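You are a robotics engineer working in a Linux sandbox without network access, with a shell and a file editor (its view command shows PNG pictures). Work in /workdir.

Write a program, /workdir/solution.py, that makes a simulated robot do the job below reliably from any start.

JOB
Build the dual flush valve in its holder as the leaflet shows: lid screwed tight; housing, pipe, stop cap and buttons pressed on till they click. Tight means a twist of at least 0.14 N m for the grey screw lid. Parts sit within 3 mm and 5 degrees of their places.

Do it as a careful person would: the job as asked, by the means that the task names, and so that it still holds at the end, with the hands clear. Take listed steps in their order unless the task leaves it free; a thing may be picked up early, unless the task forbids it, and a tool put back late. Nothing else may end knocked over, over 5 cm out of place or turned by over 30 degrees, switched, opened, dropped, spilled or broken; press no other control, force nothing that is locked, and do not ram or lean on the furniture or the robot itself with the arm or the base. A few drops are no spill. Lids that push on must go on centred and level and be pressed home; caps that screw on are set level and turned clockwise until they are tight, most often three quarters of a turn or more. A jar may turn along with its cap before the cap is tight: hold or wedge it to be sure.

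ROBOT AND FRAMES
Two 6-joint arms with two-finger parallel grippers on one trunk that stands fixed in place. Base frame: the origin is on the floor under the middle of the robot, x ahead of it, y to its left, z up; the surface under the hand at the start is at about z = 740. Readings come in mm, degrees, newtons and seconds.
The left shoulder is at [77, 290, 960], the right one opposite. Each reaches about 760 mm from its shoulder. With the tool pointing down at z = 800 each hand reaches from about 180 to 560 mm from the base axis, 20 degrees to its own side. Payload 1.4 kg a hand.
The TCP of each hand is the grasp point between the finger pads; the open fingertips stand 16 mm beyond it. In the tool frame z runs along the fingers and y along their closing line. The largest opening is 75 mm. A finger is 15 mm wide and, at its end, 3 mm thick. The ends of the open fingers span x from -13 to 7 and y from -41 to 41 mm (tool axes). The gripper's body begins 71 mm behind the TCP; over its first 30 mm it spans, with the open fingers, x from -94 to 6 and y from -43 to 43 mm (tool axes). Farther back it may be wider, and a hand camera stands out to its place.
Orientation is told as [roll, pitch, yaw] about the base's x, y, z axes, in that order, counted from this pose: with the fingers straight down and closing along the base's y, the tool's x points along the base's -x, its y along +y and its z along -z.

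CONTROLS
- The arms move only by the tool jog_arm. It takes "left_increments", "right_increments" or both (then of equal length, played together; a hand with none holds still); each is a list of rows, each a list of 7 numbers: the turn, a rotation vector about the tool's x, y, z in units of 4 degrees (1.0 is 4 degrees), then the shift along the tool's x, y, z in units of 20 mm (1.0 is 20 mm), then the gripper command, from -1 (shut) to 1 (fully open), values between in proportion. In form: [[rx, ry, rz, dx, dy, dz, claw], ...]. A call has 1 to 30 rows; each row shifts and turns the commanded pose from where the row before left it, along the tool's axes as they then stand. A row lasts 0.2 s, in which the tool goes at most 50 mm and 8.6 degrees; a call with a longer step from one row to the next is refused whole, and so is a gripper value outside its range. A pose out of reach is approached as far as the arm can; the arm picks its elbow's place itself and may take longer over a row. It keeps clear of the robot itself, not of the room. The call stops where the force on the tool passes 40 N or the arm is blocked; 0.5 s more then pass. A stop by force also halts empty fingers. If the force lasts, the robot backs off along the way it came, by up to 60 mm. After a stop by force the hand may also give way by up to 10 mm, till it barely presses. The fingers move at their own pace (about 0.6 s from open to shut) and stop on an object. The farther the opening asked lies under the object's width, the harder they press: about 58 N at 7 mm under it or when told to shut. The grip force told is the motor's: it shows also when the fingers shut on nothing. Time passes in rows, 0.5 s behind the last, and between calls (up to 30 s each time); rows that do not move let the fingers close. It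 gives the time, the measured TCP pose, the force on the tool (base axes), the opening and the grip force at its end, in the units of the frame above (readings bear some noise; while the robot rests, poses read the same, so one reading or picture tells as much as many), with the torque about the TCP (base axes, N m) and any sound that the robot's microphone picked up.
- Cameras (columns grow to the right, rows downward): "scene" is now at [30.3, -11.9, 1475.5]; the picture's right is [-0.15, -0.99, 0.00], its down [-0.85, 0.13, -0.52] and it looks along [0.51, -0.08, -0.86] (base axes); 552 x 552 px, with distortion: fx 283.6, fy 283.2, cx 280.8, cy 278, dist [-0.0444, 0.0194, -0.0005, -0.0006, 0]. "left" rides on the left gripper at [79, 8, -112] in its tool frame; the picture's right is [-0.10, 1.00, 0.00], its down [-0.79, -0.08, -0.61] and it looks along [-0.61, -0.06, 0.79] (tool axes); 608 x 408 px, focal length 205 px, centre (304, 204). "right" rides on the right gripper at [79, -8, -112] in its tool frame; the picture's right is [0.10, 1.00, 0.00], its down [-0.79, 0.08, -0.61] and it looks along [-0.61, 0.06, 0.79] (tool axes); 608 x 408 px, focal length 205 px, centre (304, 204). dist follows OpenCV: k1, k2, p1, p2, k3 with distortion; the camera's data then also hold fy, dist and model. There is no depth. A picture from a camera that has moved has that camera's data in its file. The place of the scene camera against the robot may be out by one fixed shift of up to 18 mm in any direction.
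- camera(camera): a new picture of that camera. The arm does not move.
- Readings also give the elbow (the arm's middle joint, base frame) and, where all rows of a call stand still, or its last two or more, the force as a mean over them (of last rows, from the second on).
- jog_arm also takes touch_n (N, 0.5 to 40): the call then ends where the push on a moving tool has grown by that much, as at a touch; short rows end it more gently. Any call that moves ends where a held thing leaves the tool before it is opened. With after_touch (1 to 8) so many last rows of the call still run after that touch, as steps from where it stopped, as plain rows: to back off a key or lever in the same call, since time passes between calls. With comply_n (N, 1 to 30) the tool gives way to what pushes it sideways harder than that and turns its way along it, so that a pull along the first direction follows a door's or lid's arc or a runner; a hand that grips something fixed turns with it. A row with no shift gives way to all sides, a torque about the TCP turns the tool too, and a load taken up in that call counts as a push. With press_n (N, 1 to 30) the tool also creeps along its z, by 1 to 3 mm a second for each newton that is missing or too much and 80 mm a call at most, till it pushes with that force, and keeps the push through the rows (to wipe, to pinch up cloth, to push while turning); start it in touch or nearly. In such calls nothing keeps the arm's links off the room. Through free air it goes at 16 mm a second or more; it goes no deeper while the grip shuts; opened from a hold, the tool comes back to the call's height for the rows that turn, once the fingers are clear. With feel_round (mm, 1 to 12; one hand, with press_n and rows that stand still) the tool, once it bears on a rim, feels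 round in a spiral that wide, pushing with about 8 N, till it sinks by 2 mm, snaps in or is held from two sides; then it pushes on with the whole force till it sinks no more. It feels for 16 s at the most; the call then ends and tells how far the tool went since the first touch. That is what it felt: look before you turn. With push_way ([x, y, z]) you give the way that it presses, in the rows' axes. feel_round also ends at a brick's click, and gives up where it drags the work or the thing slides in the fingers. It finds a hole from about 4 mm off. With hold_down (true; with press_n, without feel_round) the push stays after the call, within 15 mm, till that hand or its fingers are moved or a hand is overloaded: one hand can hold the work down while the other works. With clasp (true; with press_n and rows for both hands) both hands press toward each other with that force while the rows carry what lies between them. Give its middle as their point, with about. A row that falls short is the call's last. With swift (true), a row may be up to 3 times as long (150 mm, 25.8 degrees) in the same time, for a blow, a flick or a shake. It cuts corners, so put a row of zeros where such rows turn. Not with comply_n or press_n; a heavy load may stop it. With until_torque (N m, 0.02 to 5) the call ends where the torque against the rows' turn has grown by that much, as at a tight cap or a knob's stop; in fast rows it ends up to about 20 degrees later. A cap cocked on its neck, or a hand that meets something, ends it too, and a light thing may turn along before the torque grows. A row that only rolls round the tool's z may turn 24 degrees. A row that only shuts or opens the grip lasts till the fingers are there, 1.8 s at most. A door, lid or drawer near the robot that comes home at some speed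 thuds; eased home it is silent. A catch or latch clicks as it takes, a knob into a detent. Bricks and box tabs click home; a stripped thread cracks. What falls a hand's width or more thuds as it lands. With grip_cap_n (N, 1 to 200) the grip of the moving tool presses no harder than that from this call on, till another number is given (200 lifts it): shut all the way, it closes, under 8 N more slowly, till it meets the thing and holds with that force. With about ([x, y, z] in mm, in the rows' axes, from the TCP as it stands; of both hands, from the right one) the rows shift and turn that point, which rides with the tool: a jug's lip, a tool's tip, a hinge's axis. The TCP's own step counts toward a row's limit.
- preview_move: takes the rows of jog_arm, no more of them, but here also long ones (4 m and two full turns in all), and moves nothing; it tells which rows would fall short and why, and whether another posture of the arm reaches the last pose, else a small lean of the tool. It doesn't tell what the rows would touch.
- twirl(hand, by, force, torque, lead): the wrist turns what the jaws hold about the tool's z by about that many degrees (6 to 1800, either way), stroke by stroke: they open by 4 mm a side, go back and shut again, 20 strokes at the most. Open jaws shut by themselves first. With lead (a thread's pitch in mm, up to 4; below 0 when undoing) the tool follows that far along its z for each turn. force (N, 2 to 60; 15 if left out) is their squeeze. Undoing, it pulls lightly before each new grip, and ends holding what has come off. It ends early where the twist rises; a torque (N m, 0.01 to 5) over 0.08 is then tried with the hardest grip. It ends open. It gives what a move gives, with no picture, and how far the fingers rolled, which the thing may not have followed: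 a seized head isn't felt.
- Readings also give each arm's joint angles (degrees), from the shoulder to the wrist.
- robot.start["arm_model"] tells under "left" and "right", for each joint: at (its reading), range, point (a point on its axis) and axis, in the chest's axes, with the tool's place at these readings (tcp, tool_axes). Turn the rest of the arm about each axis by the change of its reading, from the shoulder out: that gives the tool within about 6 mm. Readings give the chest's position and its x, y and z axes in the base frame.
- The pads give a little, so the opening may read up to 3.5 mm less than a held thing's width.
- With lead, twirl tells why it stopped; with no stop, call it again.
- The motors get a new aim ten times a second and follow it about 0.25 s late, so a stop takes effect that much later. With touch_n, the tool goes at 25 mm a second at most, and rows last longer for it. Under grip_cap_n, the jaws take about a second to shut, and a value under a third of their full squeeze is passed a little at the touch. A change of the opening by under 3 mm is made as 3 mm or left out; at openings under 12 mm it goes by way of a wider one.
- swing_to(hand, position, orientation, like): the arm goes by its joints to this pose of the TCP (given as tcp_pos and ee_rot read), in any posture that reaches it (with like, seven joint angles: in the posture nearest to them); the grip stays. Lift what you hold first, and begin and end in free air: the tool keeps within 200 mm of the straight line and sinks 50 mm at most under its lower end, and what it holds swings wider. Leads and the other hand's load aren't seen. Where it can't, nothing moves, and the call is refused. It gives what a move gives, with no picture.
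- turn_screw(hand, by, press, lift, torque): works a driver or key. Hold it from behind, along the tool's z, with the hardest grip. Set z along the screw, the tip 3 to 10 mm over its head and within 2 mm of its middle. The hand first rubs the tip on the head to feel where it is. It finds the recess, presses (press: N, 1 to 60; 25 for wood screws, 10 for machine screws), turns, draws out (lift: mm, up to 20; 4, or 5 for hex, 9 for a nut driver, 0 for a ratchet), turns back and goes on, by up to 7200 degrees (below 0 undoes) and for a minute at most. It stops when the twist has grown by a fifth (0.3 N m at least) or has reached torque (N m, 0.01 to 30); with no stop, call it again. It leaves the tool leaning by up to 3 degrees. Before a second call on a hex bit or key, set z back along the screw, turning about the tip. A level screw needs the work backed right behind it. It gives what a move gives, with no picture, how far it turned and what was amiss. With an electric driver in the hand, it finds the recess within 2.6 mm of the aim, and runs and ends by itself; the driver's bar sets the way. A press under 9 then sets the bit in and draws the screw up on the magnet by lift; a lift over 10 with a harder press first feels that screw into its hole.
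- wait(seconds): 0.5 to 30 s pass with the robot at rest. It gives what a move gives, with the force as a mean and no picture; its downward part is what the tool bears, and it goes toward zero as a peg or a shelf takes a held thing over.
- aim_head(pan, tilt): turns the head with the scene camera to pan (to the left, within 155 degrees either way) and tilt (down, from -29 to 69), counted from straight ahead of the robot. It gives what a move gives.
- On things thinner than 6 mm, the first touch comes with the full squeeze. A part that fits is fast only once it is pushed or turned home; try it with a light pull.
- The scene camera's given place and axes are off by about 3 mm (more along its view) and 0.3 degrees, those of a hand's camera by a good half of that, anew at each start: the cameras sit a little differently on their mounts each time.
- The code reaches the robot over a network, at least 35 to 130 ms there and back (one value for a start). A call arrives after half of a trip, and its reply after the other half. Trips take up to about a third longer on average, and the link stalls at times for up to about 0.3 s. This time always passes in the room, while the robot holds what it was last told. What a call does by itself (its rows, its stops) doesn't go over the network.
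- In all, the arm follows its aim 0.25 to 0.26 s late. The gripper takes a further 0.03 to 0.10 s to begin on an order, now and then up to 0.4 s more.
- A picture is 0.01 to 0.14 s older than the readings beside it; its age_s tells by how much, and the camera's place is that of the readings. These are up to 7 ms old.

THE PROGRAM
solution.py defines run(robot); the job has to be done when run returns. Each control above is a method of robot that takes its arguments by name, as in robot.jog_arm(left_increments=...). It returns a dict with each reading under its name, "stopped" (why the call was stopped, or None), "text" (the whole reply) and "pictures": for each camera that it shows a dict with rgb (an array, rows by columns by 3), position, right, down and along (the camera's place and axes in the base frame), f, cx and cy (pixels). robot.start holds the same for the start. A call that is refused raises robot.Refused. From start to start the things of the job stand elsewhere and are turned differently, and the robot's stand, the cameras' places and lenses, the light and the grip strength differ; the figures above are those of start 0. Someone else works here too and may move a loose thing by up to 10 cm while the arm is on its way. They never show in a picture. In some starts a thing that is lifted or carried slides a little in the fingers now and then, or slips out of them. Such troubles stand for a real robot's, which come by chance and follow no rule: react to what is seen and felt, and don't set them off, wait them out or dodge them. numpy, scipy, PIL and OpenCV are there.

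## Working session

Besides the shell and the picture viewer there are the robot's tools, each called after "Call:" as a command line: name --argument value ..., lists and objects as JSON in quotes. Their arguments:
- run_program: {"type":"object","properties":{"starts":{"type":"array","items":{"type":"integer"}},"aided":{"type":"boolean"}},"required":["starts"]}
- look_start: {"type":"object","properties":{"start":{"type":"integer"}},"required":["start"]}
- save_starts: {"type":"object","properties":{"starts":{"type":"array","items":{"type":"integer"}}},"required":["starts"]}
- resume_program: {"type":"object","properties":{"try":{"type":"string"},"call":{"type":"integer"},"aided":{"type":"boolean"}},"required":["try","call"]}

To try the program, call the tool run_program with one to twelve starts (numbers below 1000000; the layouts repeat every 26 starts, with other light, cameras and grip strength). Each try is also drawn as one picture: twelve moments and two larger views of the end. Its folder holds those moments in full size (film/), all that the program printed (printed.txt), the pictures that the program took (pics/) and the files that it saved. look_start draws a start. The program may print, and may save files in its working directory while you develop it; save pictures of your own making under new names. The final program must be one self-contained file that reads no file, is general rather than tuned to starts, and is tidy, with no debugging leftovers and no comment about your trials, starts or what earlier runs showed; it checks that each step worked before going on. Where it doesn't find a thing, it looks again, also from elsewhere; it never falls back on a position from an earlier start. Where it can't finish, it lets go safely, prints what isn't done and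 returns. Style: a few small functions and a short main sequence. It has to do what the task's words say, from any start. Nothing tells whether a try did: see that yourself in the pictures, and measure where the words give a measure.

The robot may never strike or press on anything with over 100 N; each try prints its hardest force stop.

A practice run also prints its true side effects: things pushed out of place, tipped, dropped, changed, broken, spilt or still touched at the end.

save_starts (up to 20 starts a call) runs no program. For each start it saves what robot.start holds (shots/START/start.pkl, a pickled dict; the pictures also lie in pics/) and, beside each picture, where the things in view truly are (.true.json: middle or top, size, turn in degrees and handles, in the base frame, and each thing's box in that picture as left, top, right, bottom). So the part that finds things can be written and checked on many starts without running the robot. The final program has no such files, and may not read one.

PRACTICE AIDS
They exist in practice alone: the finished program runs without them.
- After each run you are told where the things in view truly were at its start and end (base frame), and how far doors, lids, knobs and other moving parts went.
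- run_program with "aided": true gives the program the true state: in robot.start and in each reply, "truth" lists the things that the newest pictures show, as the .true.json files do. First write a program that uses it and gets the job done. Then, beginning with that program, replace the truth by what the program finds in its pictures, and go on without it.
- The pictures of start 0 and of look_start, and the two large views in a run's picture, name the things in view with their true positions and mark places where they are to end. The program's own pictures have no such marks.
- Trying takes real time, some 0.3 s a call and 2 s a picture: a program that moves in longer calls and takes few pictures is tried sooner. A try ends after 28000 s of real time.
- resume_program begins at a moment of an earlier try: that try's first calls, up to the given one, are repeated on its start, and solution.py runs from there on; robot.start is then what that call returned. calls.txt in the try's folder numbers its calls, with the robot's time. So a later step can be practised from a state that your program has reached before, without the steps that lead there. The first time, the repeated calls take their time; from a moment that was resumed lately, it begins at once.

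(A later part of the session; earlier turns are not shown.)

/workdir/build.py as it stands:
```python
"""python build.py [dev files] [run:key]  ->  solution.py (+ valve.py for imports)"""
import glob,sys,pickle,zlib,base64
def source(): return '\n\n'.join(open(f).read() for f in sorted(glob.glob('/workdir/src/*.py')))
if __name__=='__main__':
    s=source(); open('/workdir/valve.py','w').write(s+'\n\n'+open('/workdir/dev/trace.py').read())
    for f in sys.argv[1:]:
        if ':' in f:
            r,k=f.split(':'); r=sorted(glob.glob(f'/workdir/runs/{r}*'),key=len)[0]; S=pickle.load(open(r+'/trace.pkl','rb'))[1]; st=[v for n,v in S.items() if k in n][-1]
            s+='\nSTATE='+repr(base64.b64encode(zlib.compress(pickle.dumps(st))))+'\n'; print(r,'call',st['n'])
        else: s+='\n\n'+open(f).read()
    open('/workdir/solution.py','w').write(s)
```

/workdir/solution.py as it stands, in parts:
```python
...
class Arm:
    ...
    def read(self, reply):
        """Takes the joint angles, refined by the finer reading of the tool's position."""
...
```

Call:
run_program --starts '[157,158,141,117,113,114,165,166,155,146,139,108]' --aided true

```text
start 157: the program ran to its end; ended at 1407 s after 648 calls; force stops 0; side effects: none; picture: runs/047_start157/film.png
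truly, at the start (base frame, mm): valve seat middle [452.0, 195.0, 798.0], turned -3.0 degrees; red seal washer middle [470.0, -266.0, 758.0], turned -69.0 degrees; grey lift tube middle [251.0, -317.0, 788.0], turned -35.0 degrees; blue float middle [608.0, -276.0, 755.0], turned -168.0 degrees; steel ring weight middle [360.0, 97.0, 744.0], turned -9.0 degrees; green float middle [554.0, -79.0, 754.0], turned 122.0 degrees; white valve housing middle [578.0, 27.0, 768.0], turned -18.0 degrees; black overflow pipe middle [510.0, -372.0, 808.0], turned -69.0 degrees; yellow stop cap middle [404.0, -179.0, 747.0], turned 63.0 degrees; grey screw lid middle [515.0, 375.0, 751.0], turned -56.0 degrees; large flush button middle [618.0, 263.0, 748.0], turned 71.0 degrees; small flush button middle [368.0, -64.0, 748.0], turned 121.0 degrees; peg board middle [491.0, -320.0, 757.0], turned -69.0 degrees
truly, at the end (base frame, mm): valve seat middle [447.0, -53.0, 806.0], turned -91.0 degrees; grey lift tube middle [447.0, -51.0, 830.0], turned -110.0 degrees; green float middle [448.0, -2.0, 820.0], turned 88.0 degrees; white valve housing middle [447.0, -50.0, 828.0], turned 89.0 degrees; black overflow pipe middle [447.0, -97.0, 831.0], turned 6.0 degrees; yellow stop cap middle [448.0, -2.0, 862.0], turned 154.0 degrees; grey screw lid middle [447.0, -50.0, 886.0], turned -90.0 degrees; large flush button middle [447.0, -40.0, 898.0], turned -89.0 degrees; small flush button middle [447.0, -65.0, 898.0], turned -89.0 degrees; peg board middle [491.0, -320.0, 757.0], turned -69.0 degrees
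216 Trying again: the housing is not where it was.
581 Trying again: test: badly held.
648 The valve is built.
2203 s 158 pics 279 cpu

start 158: the program ran to its end; ended at 1280 s after 613 calls; force stops 0; side effects: none; picture: runs/047_start158/film.png
truly, at the start (base frame, mm): valve seat middle [594.0, -146.0, 798.0], turned -3.0 degrees; red seal washer middle [433.0, -300.0, 758.0], turned -64.0 degrees; grey lift tube middle [306.0, -445.0, 788.0], turned -36.0 degrees; blue float middle [304.0, -300.0, 755.0], turned -27.0 degrees; steel ring weight middle [576.0, -313.0, 744.0], turned 58.0 degrees; green float middle [610.0, -371.0, 754.0], turned -179.0 degrees; white valve housing middle [475.0, 63.0, 768.0], turned -87.0 degrees; black overflow pipe middle [482.0, -402.0, 808.0], turned -64.0 degrees; yellow stop cap middle [334.0, -120.0, 747.0], turned 125.0 degrees; grey screw lid middle [605.0, -45.0, 751.0], turned -50.0 degrees; large flush button middle [329.0, -213.0, 748.0], turned 24.0 degrees; small flush button middle [304.0, -74.0, 748.0], turned -96.0 degrees; peg board middle [458.0, -353.0, 757.0], turned -64.0 degrees
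truly, at the end (base frame, mm): valve seat middle [447.0, -153.0, 806.0], turned -90.0 degrees; grey lift tube middle [447.0, -150.0, 830.0], turned 25.0 degrees; green float middle [447.0, -102.0, 820.0], turned -178.0 degrees; white valve housing middle [447.0, -150.0, 828.0], turned -90.0 degrees; black overflow pipe middle [447.0, -197.0, 831.0], turned 10.0 degrees; yellow stop cap middle [447.0, -102.0, 862.0], turned 139.0 degrees; grey screw lid middle [447.0, -150.0, 886.0], turned -91.0 degrees; large flush button middle [447.0, -140.0, 898.0], turned -90.0 degrees; small flush button middle [447.0, -166.0, 898.0], turned -90.0 degrees; peg board middle [457.0, -353.0, 757.0], turned -65.0 degrees
368 Trying again: the screw lid is not where it was.
391 Trying again: test: badly held.
395 Trying again: the screw lid has turned in the fingers.
613 The valve is built.
1969 s 155 pics 213 cpu

start 141: the program ran to its end; ended at 1516 s after 706 calls; force stops 0; side effects: none; picture: runs/047_start141/film.png
truly, at the start (base frame, mm): valve seat middle [592.0, -54.0, 798.0], turned 171.0 degrees; red seal washer middle [475.0, -210.0, 758.0], turned -94.0 degrees; grey lift tube middle [635.0, 27.0, 788.0], turned -83.0 degrees; blue float middle [240.0, -243.0, 755.0], turned -36.0 degrees; steel ring weight middle [378.0, -91.0, 744.0], turned -147.0 degrees; green float middle [359.0, -443.0, 754.0], turned -151.0 degrees; white valve housing middle [547.0, 122.0, 768.0], turned 8.0 degrees; black overflow pipe middle [467.0, -323.0, 808.0], turned -94.0 degrees; yellow stop cap middle [374.0, -217.0, 747.0], turned 23.0 degrees; grey screw lid middle [286.0, -37.0, 751.0], turned 73.0 degrees; large flush button middle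 [423.0, 76.0, 748.0], turned -63.0 degrees; small flush button middle [604.0, 246.0, 748.0], turned 155.0 degrees; peg board middle [471.0, -268.0, 757.0], turned -94.0 degrees
truly, at the end (base frame, mm): valve seat middle [447.0, -53.0, 806.0], turned -91.0 degrees; green float middle [448.0, -2.0, 820.0], turned -64.0 degrees; white valve housing middle [447.0, -50.0, 828.0], turned 87.0 degrees; black overflow pipe middle [447.0, -97.0, 831.0], turned -21.0 degrees; yellow stop cap middle [448.0, -2.0, 862.0], turned 37.0 degrees; grey screw lid middle [447.0, -50.0, 886.0], turned -92.0 degrees; large flush button middle [448.0, -39.0, 898.0], turned -92.0 degrees; small flush button middle [447.0, -65.0, 898.0], turned -92.0 degrees; peg board middle [470.0, -268.0, 757.0], turned -95.0 degrees
179 Trying again: test: badly held.
638 Trying again: test: badly held.
706 The valve is built.
2259 s 171 pics 254 cpu

start 117: the program ran to its end; ended at 2018 s after 948 calls; force stops 0; side effects: none; picture: runs/047_start117/film.png
truly, at the start (base frame, mm): valve seat middle [601.0, 120.0, 798.0], turned -120.0 degrees; red seal washer middle [506.0, -226.0, 758.0], turned -87.0 degrees; grey lift tube middle [622.0, -73.0, 755.0], turned -96.0 degrees; blue float middle [408.0, -249.0, 755.0], turned 176.0 degrees; steel ring weight middle [650.0, -261.0, 744.0], turned 164.0 degrees; green float middle [319.0, 2.0, 754.0], turned 84.0 degrees; white valve housing middle [396.0, 187.0, 768.0], turned -110.0 degrees; black overflow pipe middle [513.0, -339.0, 808.0], turned -87.0 degrees; yellow stop cap middle [600.0, -407.0, 747.0], turned 177.0 degrees; grey screw lid middle [406.0, 59.0, 751.0], turned 6.0 degrees; large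 flush button middle [503.0, 323.0, 748.0], turned 140.0 degrees; small flush button middle [481.0, 177.0, 748.0], turned 47.0 degrees; peg board middle [510.0, -284.0, 757.0], turned -87.0 degrees
truly, at the end (base frame, mm): valve seat middle [497.0, -53.0, 806.0], turned -90.0 degrees; grey lift tube middle [497.0, -50.0, 830.0], turned 16.0 degrees; green float middle [497.0, -2.0, 820.0], turned 153.0 degrees; white valve housing middle [497.0, -50.0, 828.0], turned 90.0 degrees; black overflow pipe middle [497.0, -97.0, 831.0], turned -27.0 degrees; yellow stop cap middle [497.0, -2.0, 862.0], turned -109.0 degrees; grey screw lid middle [497.0, -50.0, 886.0], turned -91.0 degrees; large flush button middle [497.0, -40.0, 898.0], turned -90.0 degrees; small flush button middle [497.0, -66.0, 898.0], turned -91.0 degrees
222 Trying again: test: badly held.
493 Trying again: test: badly held.
497 Trying again: the screw lid has turned in the fingers.
775 Trying again: test: badly held.
779 Trying again: stopped in row 19 (left hand): the held thing left the tool; the commanded pose is now the measured one.
847 Trying again: the large button is badly held.
948 The valve is built.
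2836 s 213 pics 283 cpu

start 113: the program ran to its end; ended at 1450 s after 681 calls; force stops 0; side effects: none; picture: runs/047_start113/film.png
truly, at the start (base frame, mm): valve seat middle [470.0, 61.0, 798.0], turned 96.0 degrees; red seal washer middle [475.0, -246.0, 758.0], turned -103.0 degrees; grey lift tube middle [558.0, -291.0, 788.0], turned 32.0 degrees; blue float middle [319.0, -143.0, 755.0], turned 156.0 degrees; steel ring weight middle [372.0, 59.0, 744.0], turned 80.0 degrees; green float middle [346.0, -294.0, 754.0], turned 113.0 degrees; white valve housing middle [349.0, 182.0, 768.0], turned -138.0 degrees; black overflow pipe middle [449.0, -356.0, 808.0], turned -103.0 degrees; yellow stop cap middle [300.0, -405.0, 747.0], turned -31.0 degrees; grey screw lid middle [554.0, -147.0, 751.0], turned 87.0 degrees; large flush button middle [558.0, 71.0, 748.0], turned -77.0 degrees; small flush button middle [463.0, 318.0, 748.0], turned 57.0 degrees; peg board middle [462.0, -303.0, 757.0], turned -103.0 degrees
truly, at the end (base frame, mm): valve seat middle [447.0, -103.0, 806.0], turned -89.0 degrees; grey lift tube middle [447.0, -100.0, 830.0], turned 2.0 degrees; green float middle [447.0, -52.0, 820.0], turned -155.0 degrees; white valve housing middle [447.0, -100.0, 828.0], turned 91.0 degrees; black overflow pipe middle [448.0, -147.0, 831.0], turned -27.0 degrees; yellow stop cap middle [446.0, -52.0, 862.0], turned 44.0 degrees; grey screw lid middle [447.0, -100.0, 886.0], turned -89.0 degrees; large flush button middle [447.0, -89.0, 898.0], turned -89.0 degrees; small flush button middle [447.0, -115.0, 898.0], turned -88.0 degrees; peg board middle [461.0, -303.0, 757.0], turned -104.0 degrees
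605 Trying again: test: badly held.
609 Trying again: the large button has turned in the fingers.
681 The valve is built.
2221 s 162 pics 234 cpu

start 114: the program ran to its end; ended at 1712 s after 768 calls; force stops 0; side effects: none; picture: runs/047_start114/film.png
truly, at the start (base frame, mm): valve seat middle [619.0, 201.0, 798.0], turned -142.0 degrees; red seal washer middle [607.0, -99.0, 758.0], turned -62.0 degrees; grey lift tube middle [478.0, -229.0, 788.0], turned 58.0 degrees; blue float middle [370.0, -15.0, 755.0], turned -88.0 degrees; steel ring weight middle [360.0, 124.0, 744.0], turned 177.0 degrees; green float middle [370.0, -325.0, 754.0], turned -79.0 degrees; white valve housing middle [359.0, 287.0, 768.0], turned -179.0 degrees; black overflow pipe middle [659.0, -199.0, 808.0], turned -62.0 degrees; yellow stop cap middle [374.0, 59.0, 747.0], turned 140.0 degrees; grey screw lid middle [642.0, 49.0, 751.0], turned 61.0 degrees; large flush button middle [512.0, 175.0, 748.0], turned -150.0 degrees; small flush button middle [507.0, 390.0, 748.0], turned -3.0 degrees; peg board middle [634.0, -150.0, 757.0], turned -62.0 degrees
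truly, at the end (base frame, mm): valve seat middle [497.0, -3.0, 806.0], turned -91.0 degrees; grey lift tube middle [497.0, 0.0, 830.0], turned 70.0 degrees; green float middle [499.0, 48.0, 820.0], turned -122.0 degrees; white valve housing middle [497.0, 0.0, 828.0], turned 91.0 degrees; black overflow pipe middle [496.0, -47.0, 831.0], turned 12.0 degrees; yellow stop cap middle [498.0, 48.0, 862.0], turned -39.0 degrees; grey screw lid middle [497.0, 0.0, 886.0], turned -90.0 degrees; large flush button middle [497.0, 11.0, 898.0], turned -91.0 degrees; small flush button middle [497.0, -15.0, 898.0], turned -89.0 degrees
255 Trying again: the housing lies differently.
625 Trying again: test: badly held.
629 Trying again: the small button has turned in the fingers.
720 Trying again: test: badly held.
768 The valve is built.
2484 s 171 pics 253 cpu

start 165: the program ran to its end; ended at 1577 s after 720 calls; force stops 0; side effects: none; picture: runs/047_start165/film.png
truly, at the start (base frame, mm): valve seat middle [470.0, 61.0, 798.0], turned 96.0 degrees; red seal washer middle [475.0, -246.0, 758.0], turned -103.0 degrees; grey lift tube middle [558.0, -291.0, 788.0], turned 32.0 degrees; blue float middle [319.0, -143.0, 755.0], turned 156.0 degrees; steel ring weight middle [372.0, 59.0, 744.0], turned 80.0 degrees; green float middle [346.0, -294.0, 754.0], turned 113.0 degrees; white valve housing middle [349.0, 182.0, 768.0], turned -138.0 degrees; black overflow pipe middle [449.0, -356.0, 808.0], turned -103.0 degrees; yellow stop cap middle [300.0, -405.0, 747.0], turned -31.0 degrees; grey screw lid middle [554.0, -147.0, 751.0], turned 87.0 degrees; large flush button middle [558.0, 71.0, 748.0], turned -77.0 degrees; small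 flush button middle [463.0, 318.0, 748.0], turned 57.0 degrees; peg board middle [462.0, -303.0, 757.0], turned -103.0 degrees
truly, at the end (base frame, mm): valve seat middle [447.0, -104.0, 806.0], turned -89.0 degrees; green float middle [446.0, -53.0, 820.0], turned 115.0 degrees; white valve housing middle [447.0, -101.0, 828.0], turned 91.0 degrees; black overflow pipe middle [448.0, -148.0, 831.0], turned -27.0 degrees; yellow stop cap middle [446.0, -53.0, 862.0], turned 45.0 degrees; grey screw lid middle [447.0, -101.0, 886.0], turned -88.0 degrees; large flush button middle [447.0, -90.0, 898.0], turned -88.0 degrees; small flush button middle [447.0, -116.0, 898.0], turned -87.0 degrees; peg board middle [460.0, -303.0, 757.0], turned -104.0 degrees
598 Trying again: test: badly held.
655 Trying again: the large button does not click.
720 The valve is built.
2356 s 172 pics 237 cpu

start 166: the program ran to its end; ended at 1682 s after 792 calls; force stops 0; side effects: none; picture: runs/047_start166/film.png
truly, at the start (base frame, mm): valve seat middle [619.0, 201.0, 798.0], turned -142.0 degrees; red seal washer middle [607.0, -99.0, 758.0], turned -62.0 degrees; grey lift tube middle [478.0, -229.0, 788.0], turned 58.0 degrees; blue float middle [370.0, -15.0, 755.0], turned -88.0 degrees; steel ring weight middle [360.0, 124.0, 744.0], turned 177.0 degrees; green float middle [370.0, -325.0, 754.0], turned -79.0 degrees; white valve housing middle [359.0, 287.0, 768.0], turned -179.0 degrees; black overflow pipe middle [659.0, -199.0, 808.0], turned -62.0 degrees; yellow stop cap middle [374.0, 59.0, 747.0], turned 140.0 degrees; grey screw lid middle [642.0, 49.0, 751.0], turned 60.0 degrees; large flush button middle [512.0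, 174.0, 748.0], turned -150.0 degrees; small flush button middle [507.0, 390.0, 748.0], turned -3.0 degrees
truly, at the end (base frame, mm): valve seat middle [497.0, -3.0, 806.0], turned -90.0 degrees; grey lift tube middle [497.0, 0.0, 830.0], turned 75.0 degrees; green float middle [497.0, 48.0, 820.0], turned -122.0 degrees; white valve housing middle [497.0, 0.0, 828.0], turned -90.0 degrees; black overflow pipe middle [497.0, -47.0, 831.0], turned 12.0 degrees; yellow stop cap middle [496.0, 48.0, 862.0], turned -36.0 degrees; grey screw lid middle [497.0, 0.0, 886.0], turned -89.0 degrees; large flush button middle [496.0, 10.0, 898.0], turned -89.0 degrees; small flush button middle [497.0, -16.0, 898.0], turned -88.0 degrees
437 Trying again: stopped in row 8 (right hand): the held thing left the tool; the commanded pose is now the measured one.
462 Trying again: test: badly held.
466 Trying again: the screw lid has turned in the fingers.
641 Trying again: test: badly held.
645 Trying again: the small button has turned in the fingers.
729 Trying again: test: badly held.
792 The valve is built.
2557 s 190 pics 256 cpu

start 155: the program ran to its end; ended at 1406 s after 683 calls; force stops 0; side effects: none; picture: runs/047_start155/film.png
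truly, at the start (base frame, mm): valve seat middle [323.0, 173.0, 798.0], turned 87.0 degrees; red seal washer middle [470.0, -173.0, 758.0], turned -118.0 degrees; grey lift tube middle [570.0, -142.0, 788.0], turned -118.0 degrees; blue float middle [338.0, -393.0, 755.0], turned -152.0 degrees; steel ring weight middle [236.0, -194.0, 744.0], turned 118.0 degrees; green float middle [323.0, -200.0, 754.0], turned 173.0 degrees; white valve housing middle [497.0, 232.0, 768.0], turned 128.0 degrees; black overflow pipe middle [418.0, -273.0, 808.0], turned -118.0 degrees; yellow stop cap middle [274.0, -49.0, 747.0], turned -15.0 degrees; grey screw lid middle [480.0, 358.0, 751.0], turned -65.0 degrees; large flush button middle [259.0, 22.0, 748.0], turned -142.0 degrees; small flush button middle [334.0, 399.0, 748.0], turned -150.0 degrees; peg board middle [443.0, -225.0, 757.0], turned -118.0 degrees
truly, at the end (base frame, mm): valve seat middle [397.0, -4.0, 806.0], turned -91.0 degrees; grey lift tube middle [397.0, 0.0, 830.0], turned -59.0 degrees; green float middle [398.0, 48.0, 820.0], turned 68.0 degrees; white valve housing middle [397.0, -1.0, 828.0], turned 89.0 degrees; black overflow pipe middle [396.0, -48.0, 831.0], turned -42.0 degrees; yellow stop cap middle [398.0, 47.0, 862.0], turned 135.0 degrees; grey screw lid middle [397.0, -1.0, 886.0], turned -91.0 degrees; large flush button middle [397.0, 10.0, 898.0], turned -91.0 degrees; small flush button middle [397.0, -16.0, 898.0], turned -90.0 degrees
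196 Trying again: the ring weight is not seen at its place.
222 Trying again: test: badly held.
683 The valve is built.
2223 s 177 pics 244 cpu

start 146: the program ran to its end; ended at 1260 s after 618 calls; force stops 0; side effects: none; picture: runs/047_start146/film.png
truly, at the start (base frame, mm): valve seat middle [610.0, 36.0, 798.0], turned 115.0 degrees; red seal washer middle [594.0, -190.0, 758.0], turned -115.0 degrees; grey lift tube middle [386.0, -276.0, 788.0], turned 93.0 degrees; blue float middle [400.0, -100.0, 755.0], turned 1.0 degrees; steel ring weight middle [338.0, -415.0, 744.0], turned -169.0 degrees; green float middle [638.0, -424.0, 754.0], turned -26.0 degrees; white valve housing middle [446.0, 129.0, 768.0], turned -31.0 degrees; black overflow pipe middle [545.0, -292.0, 808.0], turned -115.0 degrees; yellow stop cap middle [405.0, -412.0, 747.0], turned -29.0 degrees; grey screw lid middle [313.0, -81.0, 751.0], turned 4.0 degrees; small flush button middle [420.0, 15.0, 748.0], turned -140.0 degrees; peg board middle [569.0, -242.0, 757.0], turned -115.0 degrees
truly, at the end (base frame, mm): valve seat middle [497.0, -104.0, 806.0], turned -91.0 degrees; grey lift tube middle [497.0, -101.0, 830.0], turned 62.0 degrees; blue float middle [497.0, -101.0, 825.0], turned -180.0 degrees; green float middle [498.0, -52.0, 820.0], turned 86.0 degrees; white valve housing middle [497.0, -101.0, 828.0], turned 179.0 degrees; black overflow pipe middle [496.0, -148.0, 831.0], turned -40.0 degrees; yellow stop cap middle [498.0, -53.0, 862.0], turned 59.0 degrees; grey screw lid middle [497.0, -101.0, 886.0], turned -90.0 degrees; large flush button middle [497.0, -90.0, 898.0], turned -91.0 degrees; small flush button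 middle [497.0, -116.0, 898.0], turned -90.0 degrees
618 The valve is built.
2034 s 154 pics 211 cpu

start 139: the program ran to its end; ended at 1413 s after 646 calls; force stops 0; side effects: none; picture: runs/047_start139/film.png
truly, at the start (base frame, mm): valve seat middle [470.0, 61.0, 798.0], turned 96.0 degrees; red seal washer middle [475.0, -246.0, 758.0], turned -103.0 degrees; grey lift tube middle [558.0, -291.0, 788.0], turned 32.0 degrees; blue float middle [319.0, -143.0, 755.0], turned 156.0 degrees; steel ring weight middle [372.0, 59.0, 744.0], turned 80.0 degrees; green float middle [346.0, -294.0, 754.0], turned 113.0 degrees; white valve housing middle [349.0, 182.0, 768.0], turned -138.0 degrees; black overflow pipe middle [449.0, -356.0, 808.0], turned -103.0 degrees; yellow stop cap middle [300.0, -405.0, 747.0], turned -31.0 degrees; grey screw lid middle [554.0, -147.0, 751.0], turned 87.0 degrees; large flush button middle [558.0, 71.0, 748.0], turned -77.0 degrees; small flush button middle [463.0, 318.0, 748.0], turned 57.0 degrees; peg board middle [462.0, -303.0, 757.0], turned -103.0 degrees
truly, at the end (base frame, mm): valve seat middle [447.0, -103.0, 806.0], turned -90.0 degrees; grey lift tube middle [448.0, -101.0, 830.0], turned -12.0 degrees; green float middle [448.0, -52.0, 820.0], turned -154.0 degrees; white valve housing middle [447.0, -100.0, 828.0], turned 90.0 degrees; black overflow pipe middle [447.0, -147.0, 831.0], turned -28.0 degrees; yellow stop cap middle [448.0, -52.0, 862.0], turned 44.0 degrees; grey screw lid middle [447.0, -100.0, 886.0], turned -89.0 degrees; large flush button middle [447.0, -90.0, 898.0], turned -88.0 degrees; small flush button middle [448.0, -115.0, 898.0], turned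 -88.0 degrees; peg board middle [461.0, -303.0, 757.0], turned -104.0 degrees
601 Trying again: test: badly held.
605 Trying again: the large button has turned in the fingers.
646 The valve is built.
2203 s 153 pics 222 cpu

start 108: the program ran to its end; ended at 1343 s after 656 calls; force stops 0; side effects: none; picture: runs/047_start108/film.png
truly, at the start (base frame, mm): valve seat middle [348.0, 242.0, 798.0], turned 42.0 degrees; red seal washer middle [496.0, -124.0, 758.0], turned -76.0 degrees; grey lift tube middle [545.0, -29.0, 788.0], turned 41.0 degrees; blue float middle [508.0, 72.0, 755.0], turned -166.0 degrees; steel ring weight middle [395.0, -137.0, 744.0], turned 7.0 degrees; green float middle [334.0, -284.0, 754.0], turned 112.0 degrees; white valve housing middle [649.0, 246.0, 768.0], turned -141.0 degrees; black overflow pipe middle [523.0, -234.0, 808.0], turned -76.0 degrees; yellow stop cap middle [422.0, -243.0, 747.0], turned -19.0 degrees; grey screw lid middle [290.0, -148.0, 751.0], turned 168.0 degrees; large flush button middle [245.0, 129.0, 748.0], turned 13.0 degrees; small flush button middle [326.0, -23.0, 748.0], turned -68.0 degrees; peg board middle [510.0, -181.0, 757.0], turned -76.0 degrees
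truly, at the end (base frame, mm): valve seat middle [397.0, -3.0, 806.0], turned -91.0 degrees; grey lift tube middle [397.0, 0.0, 830.0], turned 88.0 degrees; green float middle [398.0, 48.0, 820.0], turned -158.0 degrees; white valve housing middle [397.0, 0.0, 828.0], turned 89.0 degrees; black overflow pipe middle [396.0, -47.0, 831.0], turned -3.0 degrees; yellow stop cap middle [398.0, 48.0, 862.0], turned -6.0 degrees; grey screw lid middle [397.0, 0.0, 886.0], turned -90.0 degrees; large flush button middle [397.0, 11.0, 898.0], turned -90.0 degrees; small flush button middle [397.0, -15.0, 898.0], turned -89.0 degrees
400 Trying again: the screw lid is not where it was.
562 Trying again: test: badly held.
656 The valve is built.
2078 s 160 pics 222 cpu
```

```bash
cd /workdir; for d in runs/047_*; do echo "-- $d"; grep -A7 -E "SPOILT|PRINT.*badly held" $d/trace.txt | grep -E "SPOILT|set_down|TROUBLE" | cut -c1-130; done; echo; awk '$1>=765 && $1<=880' runs/047_start117/trace.txt | cut -c1-175
```

```text
-- runs/047_start108
562 p132 SPOILT small button 37.39 62.00
564 p132 set_down small button tilt 15.00 slant 47.53 drop 0.00
-- runs/047_start113
605 p143 SPOILT large button 38.30 62.00
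607 p143 set_down large button tilt 15.00 slant 47.06 drop 0.00
611 p144 set_down large button tilt 0.00 slant 37.75 drop 0.00
-- runs/047_start114
625 p134 SPOILT small button 30.71 55.71
627 p134 set_down small button tilt 15.00 slant 41.10 drop 0.00
631 p135 set_down small button tilt 0.00 slant 31.07 drop 0.00
720 p159 SPOILT large button 38.85 62.00
722 p159 set_down large button tilt 15.00 slant 46.83 drop 0.00
-- runs/047_start117
222 p62 SPOILT ring weight 29.72 54.72
225 p62 set_down ring weight tilt 15.00 slant 39.45 drop 0.92
493 p133 SPOILT screw lid 33.06 58.06
495 p133 set_down screw lid tilt 15.00 slant 42.56 drop 0.00
499 p134 set_down screw lid tilt 0.00 slant 31.65 drop 0.00
775 p175 SPOILT large button 42.07 62.00
777 p175 set_down large button tilt 15.00 slant 46.83 drop 0.00
849 p190 set_down large button tilt 0.00 slant 18.13 drop 0.00
-- runs/047_start139
601 p141 SPOILT large button 31.54 56.53
603 p141 set_down large button tilt 15.00 slant 41.27 drop 0.00
607 p142 set_down large button tilt 0.00 slant 30.34 drop 0.00
-- runs/047_start141
179 p57 SPOILT ring weight 29.03 54.03
182 p57 set_down ring weight tilt 15.00 slant 39.41 drop 1.84
638 p155 SPOILT large button 29.78 54.78
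640 p155 set_down large button tilt 15.00 slant 40.43 drop 0.00
-- runs/047_start146
-- runs/047_start155
222 p69 SPOILT ring weight 37.35 62.00
225 p69 set_down ring weight tilt 15.00 slant 47.29 drop 0.40
-- runs/047_start157
581 p141 SPOILT large button 43.00 62.00
583 p141 set_down large button tilt 15.00 slant 47.18 drop 0.00
-- runs/047_start158
391 p119 SPOILT screw lid 37.98 62.00
393 p119 set_down screw lid tilt 15.00 slant 46.47 drop 0.00
397 p120 set_down screw lid tilt 0.00 slant 37.71 drop 0.00
-- runs/047_start165
598 p140 SPOILT large button 38.31 62.00
600 p140 set_down large button tilt 15.00 slant 47.00 drop 0.00
-- runs/047_start166
462 p130 SPOILT screw lid 31.10 56.10
464 p130 set_down screw lid tilt 15.00 slant 41.05 drop 0.00
468 p131 set_down screw lid tilt 0.00 slant 31.40 drop 0.00
641 p151 SPOILT small button 30.39 55.39
643 p151 set_down small button tilt 15.00 slant 40.80 drop 0.00
647 p152 set_down small button tilt 0.00 slant 30.56 drop 0.00
729 p174 SPOILT large button 38.36 62.00
731 p174 set_down large button tilt 15.00 slant 47.06 drop 0.00

765 p171    look large button 0.71 base None gap 64 err [3.6 0.8 4. ] true [351.0, 0.0, 748.0] 0 0.00
767 p172    look large button 0.85 base None gap 64 err [3.5 0.9 4.1] true [351.0, 0.0, 748.0] 0 0.00
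768 p172   shut 0 -> 47.40
770 p173    look large button 0.85 base None gap 47 err [2.8 1.7 3.7] true [352.0, -2.0, 786.0] 0 0.00
773 p174    look large button 0.81 base 0.70 gap 47 off [-3.5 -4.  34.7] err [1.7 0.1 3.2] true [494.0, -42.0, 932.0] 1 -93.00
774 p174   settle [-0.8  0.7 13.7] x1
775 p175    look large button 0.90 base 0.72 gap 47 off [-1.   0.8 14.1] err [1.2 0.6 3.9] true [497.0, -38.0, 911.0] 1 -92.00
775 p175 SPOILT large button 42.07 62.00
775 p175 PRINT Trying again: test: badly held.
777 p175   slide [-6.1 10.3 34.3]
777 p175 set_down large button tilt 15.00 slant 46.83 drop 0.00
778 p175    said ['stopped in row 19 (left hand): the held thing left the tool; the commanded pose is now the measured one']
779 p175 PRINT Trying again: stopped in row 19 (left hand): the held thing left the tool; the commanded pose is now the measured one.
786 p176 plan large button left tilt 30 [ 2.5  0.  13.7] False
788 p177    look large button 0.83 base None gap 64 err [3.2 2.2 3.8] true [499.0, 283.0, 748.0] 0 -48.00
792 p178    look large button 0.86 base None gap 64 err [3.4 2.1 3.6] true [499.0, 283.0, 748.0] 0 -48.00
794 p179    look large button 0.87 base None gap 64 err [3.3 2.  3.7] true [499.0, 283.0, 748.0] 0 -48.00
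795 p179   shut 0 -> 47.70
797 p180    look large button 0.85 base None gap 48 err [3.  2.  2.8] true [500.0, 284.0, 784.0] 0 -48.00
799 p181    look large button 0.68 base 0.76 gap 48 off [-0.6 -3.2 32. ] err [2.7 3.5 1.8] true [496.0, -45.0, 931.0] 6 -87.00
801 p181   settle [ 0.  -0.3 14.8] x2
802 p182    look large button 0.68 base 0.68 gap 48 off [ 0.   0.5 15.2] err [2.5 3.  1.9] true [497.0, -41.0, 914.0] 6 -87.00
808 p182   settle [ 0.6  0.2 11.5] x6
809 p183    look large button 0.68 base 0.72 gap 48 off [ 0.7  0.7 11.9] err [3.1 3.1 1.6] true [497.0, -41.0, 911.0] 6 -87.00
817 p183   settle [ 0.1 -0.1 10.1] x8
818 p184    look large button 0.68 base 0.72 gap 48 off [ 0.4  0.2 10.2] err [2.8 3.6 1.9] true [497.0, -42.0, 909.0] 6 -87.00
819 p184   dip [0.4 0.4 7.1]
820 p184   slide [0.8 0.2 7.3]
821 p185    look large button 0.73 base 0.73 gap 48 off [0.7 0.  8.2] err [2.1 3.4 2.9] true [498.0, -42.0, 906.0] 6 -87.00
830 p185   settle [0.6 0.2 9.8] x9
831 p186    look large button 0.69 base 0.80 gap 48 off [0.9 0.4 9.8] err [2.3 3.6 3.5] true [498.0, -42.0, 907.0] 6 -87.00
838 p186   settle [ 0.4 -0.2  9.2] x7
839 p187    look large button 0.72 base 0.79 gap 48 off [ 0.4 -0.2  9.3] err [2.8 3.  3. ] true [497.0, -42.0, 907.0] 6 -87.00
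840 p187   dip [-0.  -0.5  8.4]
841 p187   slide [ 4.1 -2.6  8.8]
842 p188    look large button 0.66 base 0.53 gap 48 off [ 4.1 -2.7  9.1] err [2.3 2.7 2.7] true [501.0, -44.0, 907.0] 6 -87.00
843 p188   wiggle [0.1 1.3 6.4]
844 p188   slide [-0.  -0.2  6.8]
845 p189    look large button 0.72 base 0.85 gap 48 off [1.3 1.1 7.1] err [2.8 2.8 3.6] true [498.0, -40.0, 904.0] 7 -87.00
846 p189   slide [ 1.4  2.1 28.4]
847 p190    look large button 0.78 base 0.67 gap 48 JUMP 6.81 off [ 0.7 -1.5 27.2] err [ 2.6  2.2 -0.5] true [497.0, -40.0, 926.0] 6 -87.00
847 p190 PRINT Trying again: the large button is badly held.
849 p190   slide [-0.4 -2.2 64.3]
849 p190 set_down large button tilt 0.00 slant 18.13 drop 0.00
852 p191    look large button 0.83 base None gap 48 err [1.9 1.7 2. ] true [353.0, 87.0, 789.0] 8 61.00
858 p191 plan large button left tilt 30 [ 2.5  0.  13.7] False
860 p192    look large button 0.74 base None gap 64 err [2.3 1.  3.9] true [353.0, 89.0, 748.0] 0 61.00
863 p193    look large button 0.81 base None gap 64 err [2.3 1.  3.9] true [353.0, 89.0, 748.0] 0 61.00
865 p194    look large button 0.83 base None gap 64 err [2.3 1.  3.9] true [353.0, 89.0, 748.0] 0 61.00
866 p194   shut 0 -> 47.40
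868 p195    look large button 0.85 base None gap 47 err [1.3 0.8 3.4] true [355.0, 89.0, 786.0] 0 61.00
871 p196    look large button 0.74 base 0.69 gap 47 off [-3.6 -1.5 30.3] err [2.8 2.7 3.2] true [493.0, -43.0, 928.0] 0 -90.00
873 p196   settle [ 0.4  0.9 16. ] x2
874 p197    look large button 0.72 base 0.56 gap 47 off [ 0.2  0.9 15.9] err [2.6 3.1 2.8] true [497.0, -41.0, 914.0] 0 -90.00
880 p197   settle [ 0.5 -0.4  9.7] x6
```

```bash
cd /workdir && python build.py && python -c "import ast;ast.parse(open('solution.py').read())" && awk 'length>120' solution.py | wc -l && wc -l solution.py && grep -nE "truth|open\(|pickle|TRACE|start [0-9]" solution.py; python -m pyflakes solution.py 2>&1 | head; cp solution.py /tmp/solution_048.py; rm -rf /tmp/src_048; cp -r src /tmp/src_048
```

```text
0
2066 solution.py
python3.13: No module named pyflakes
```

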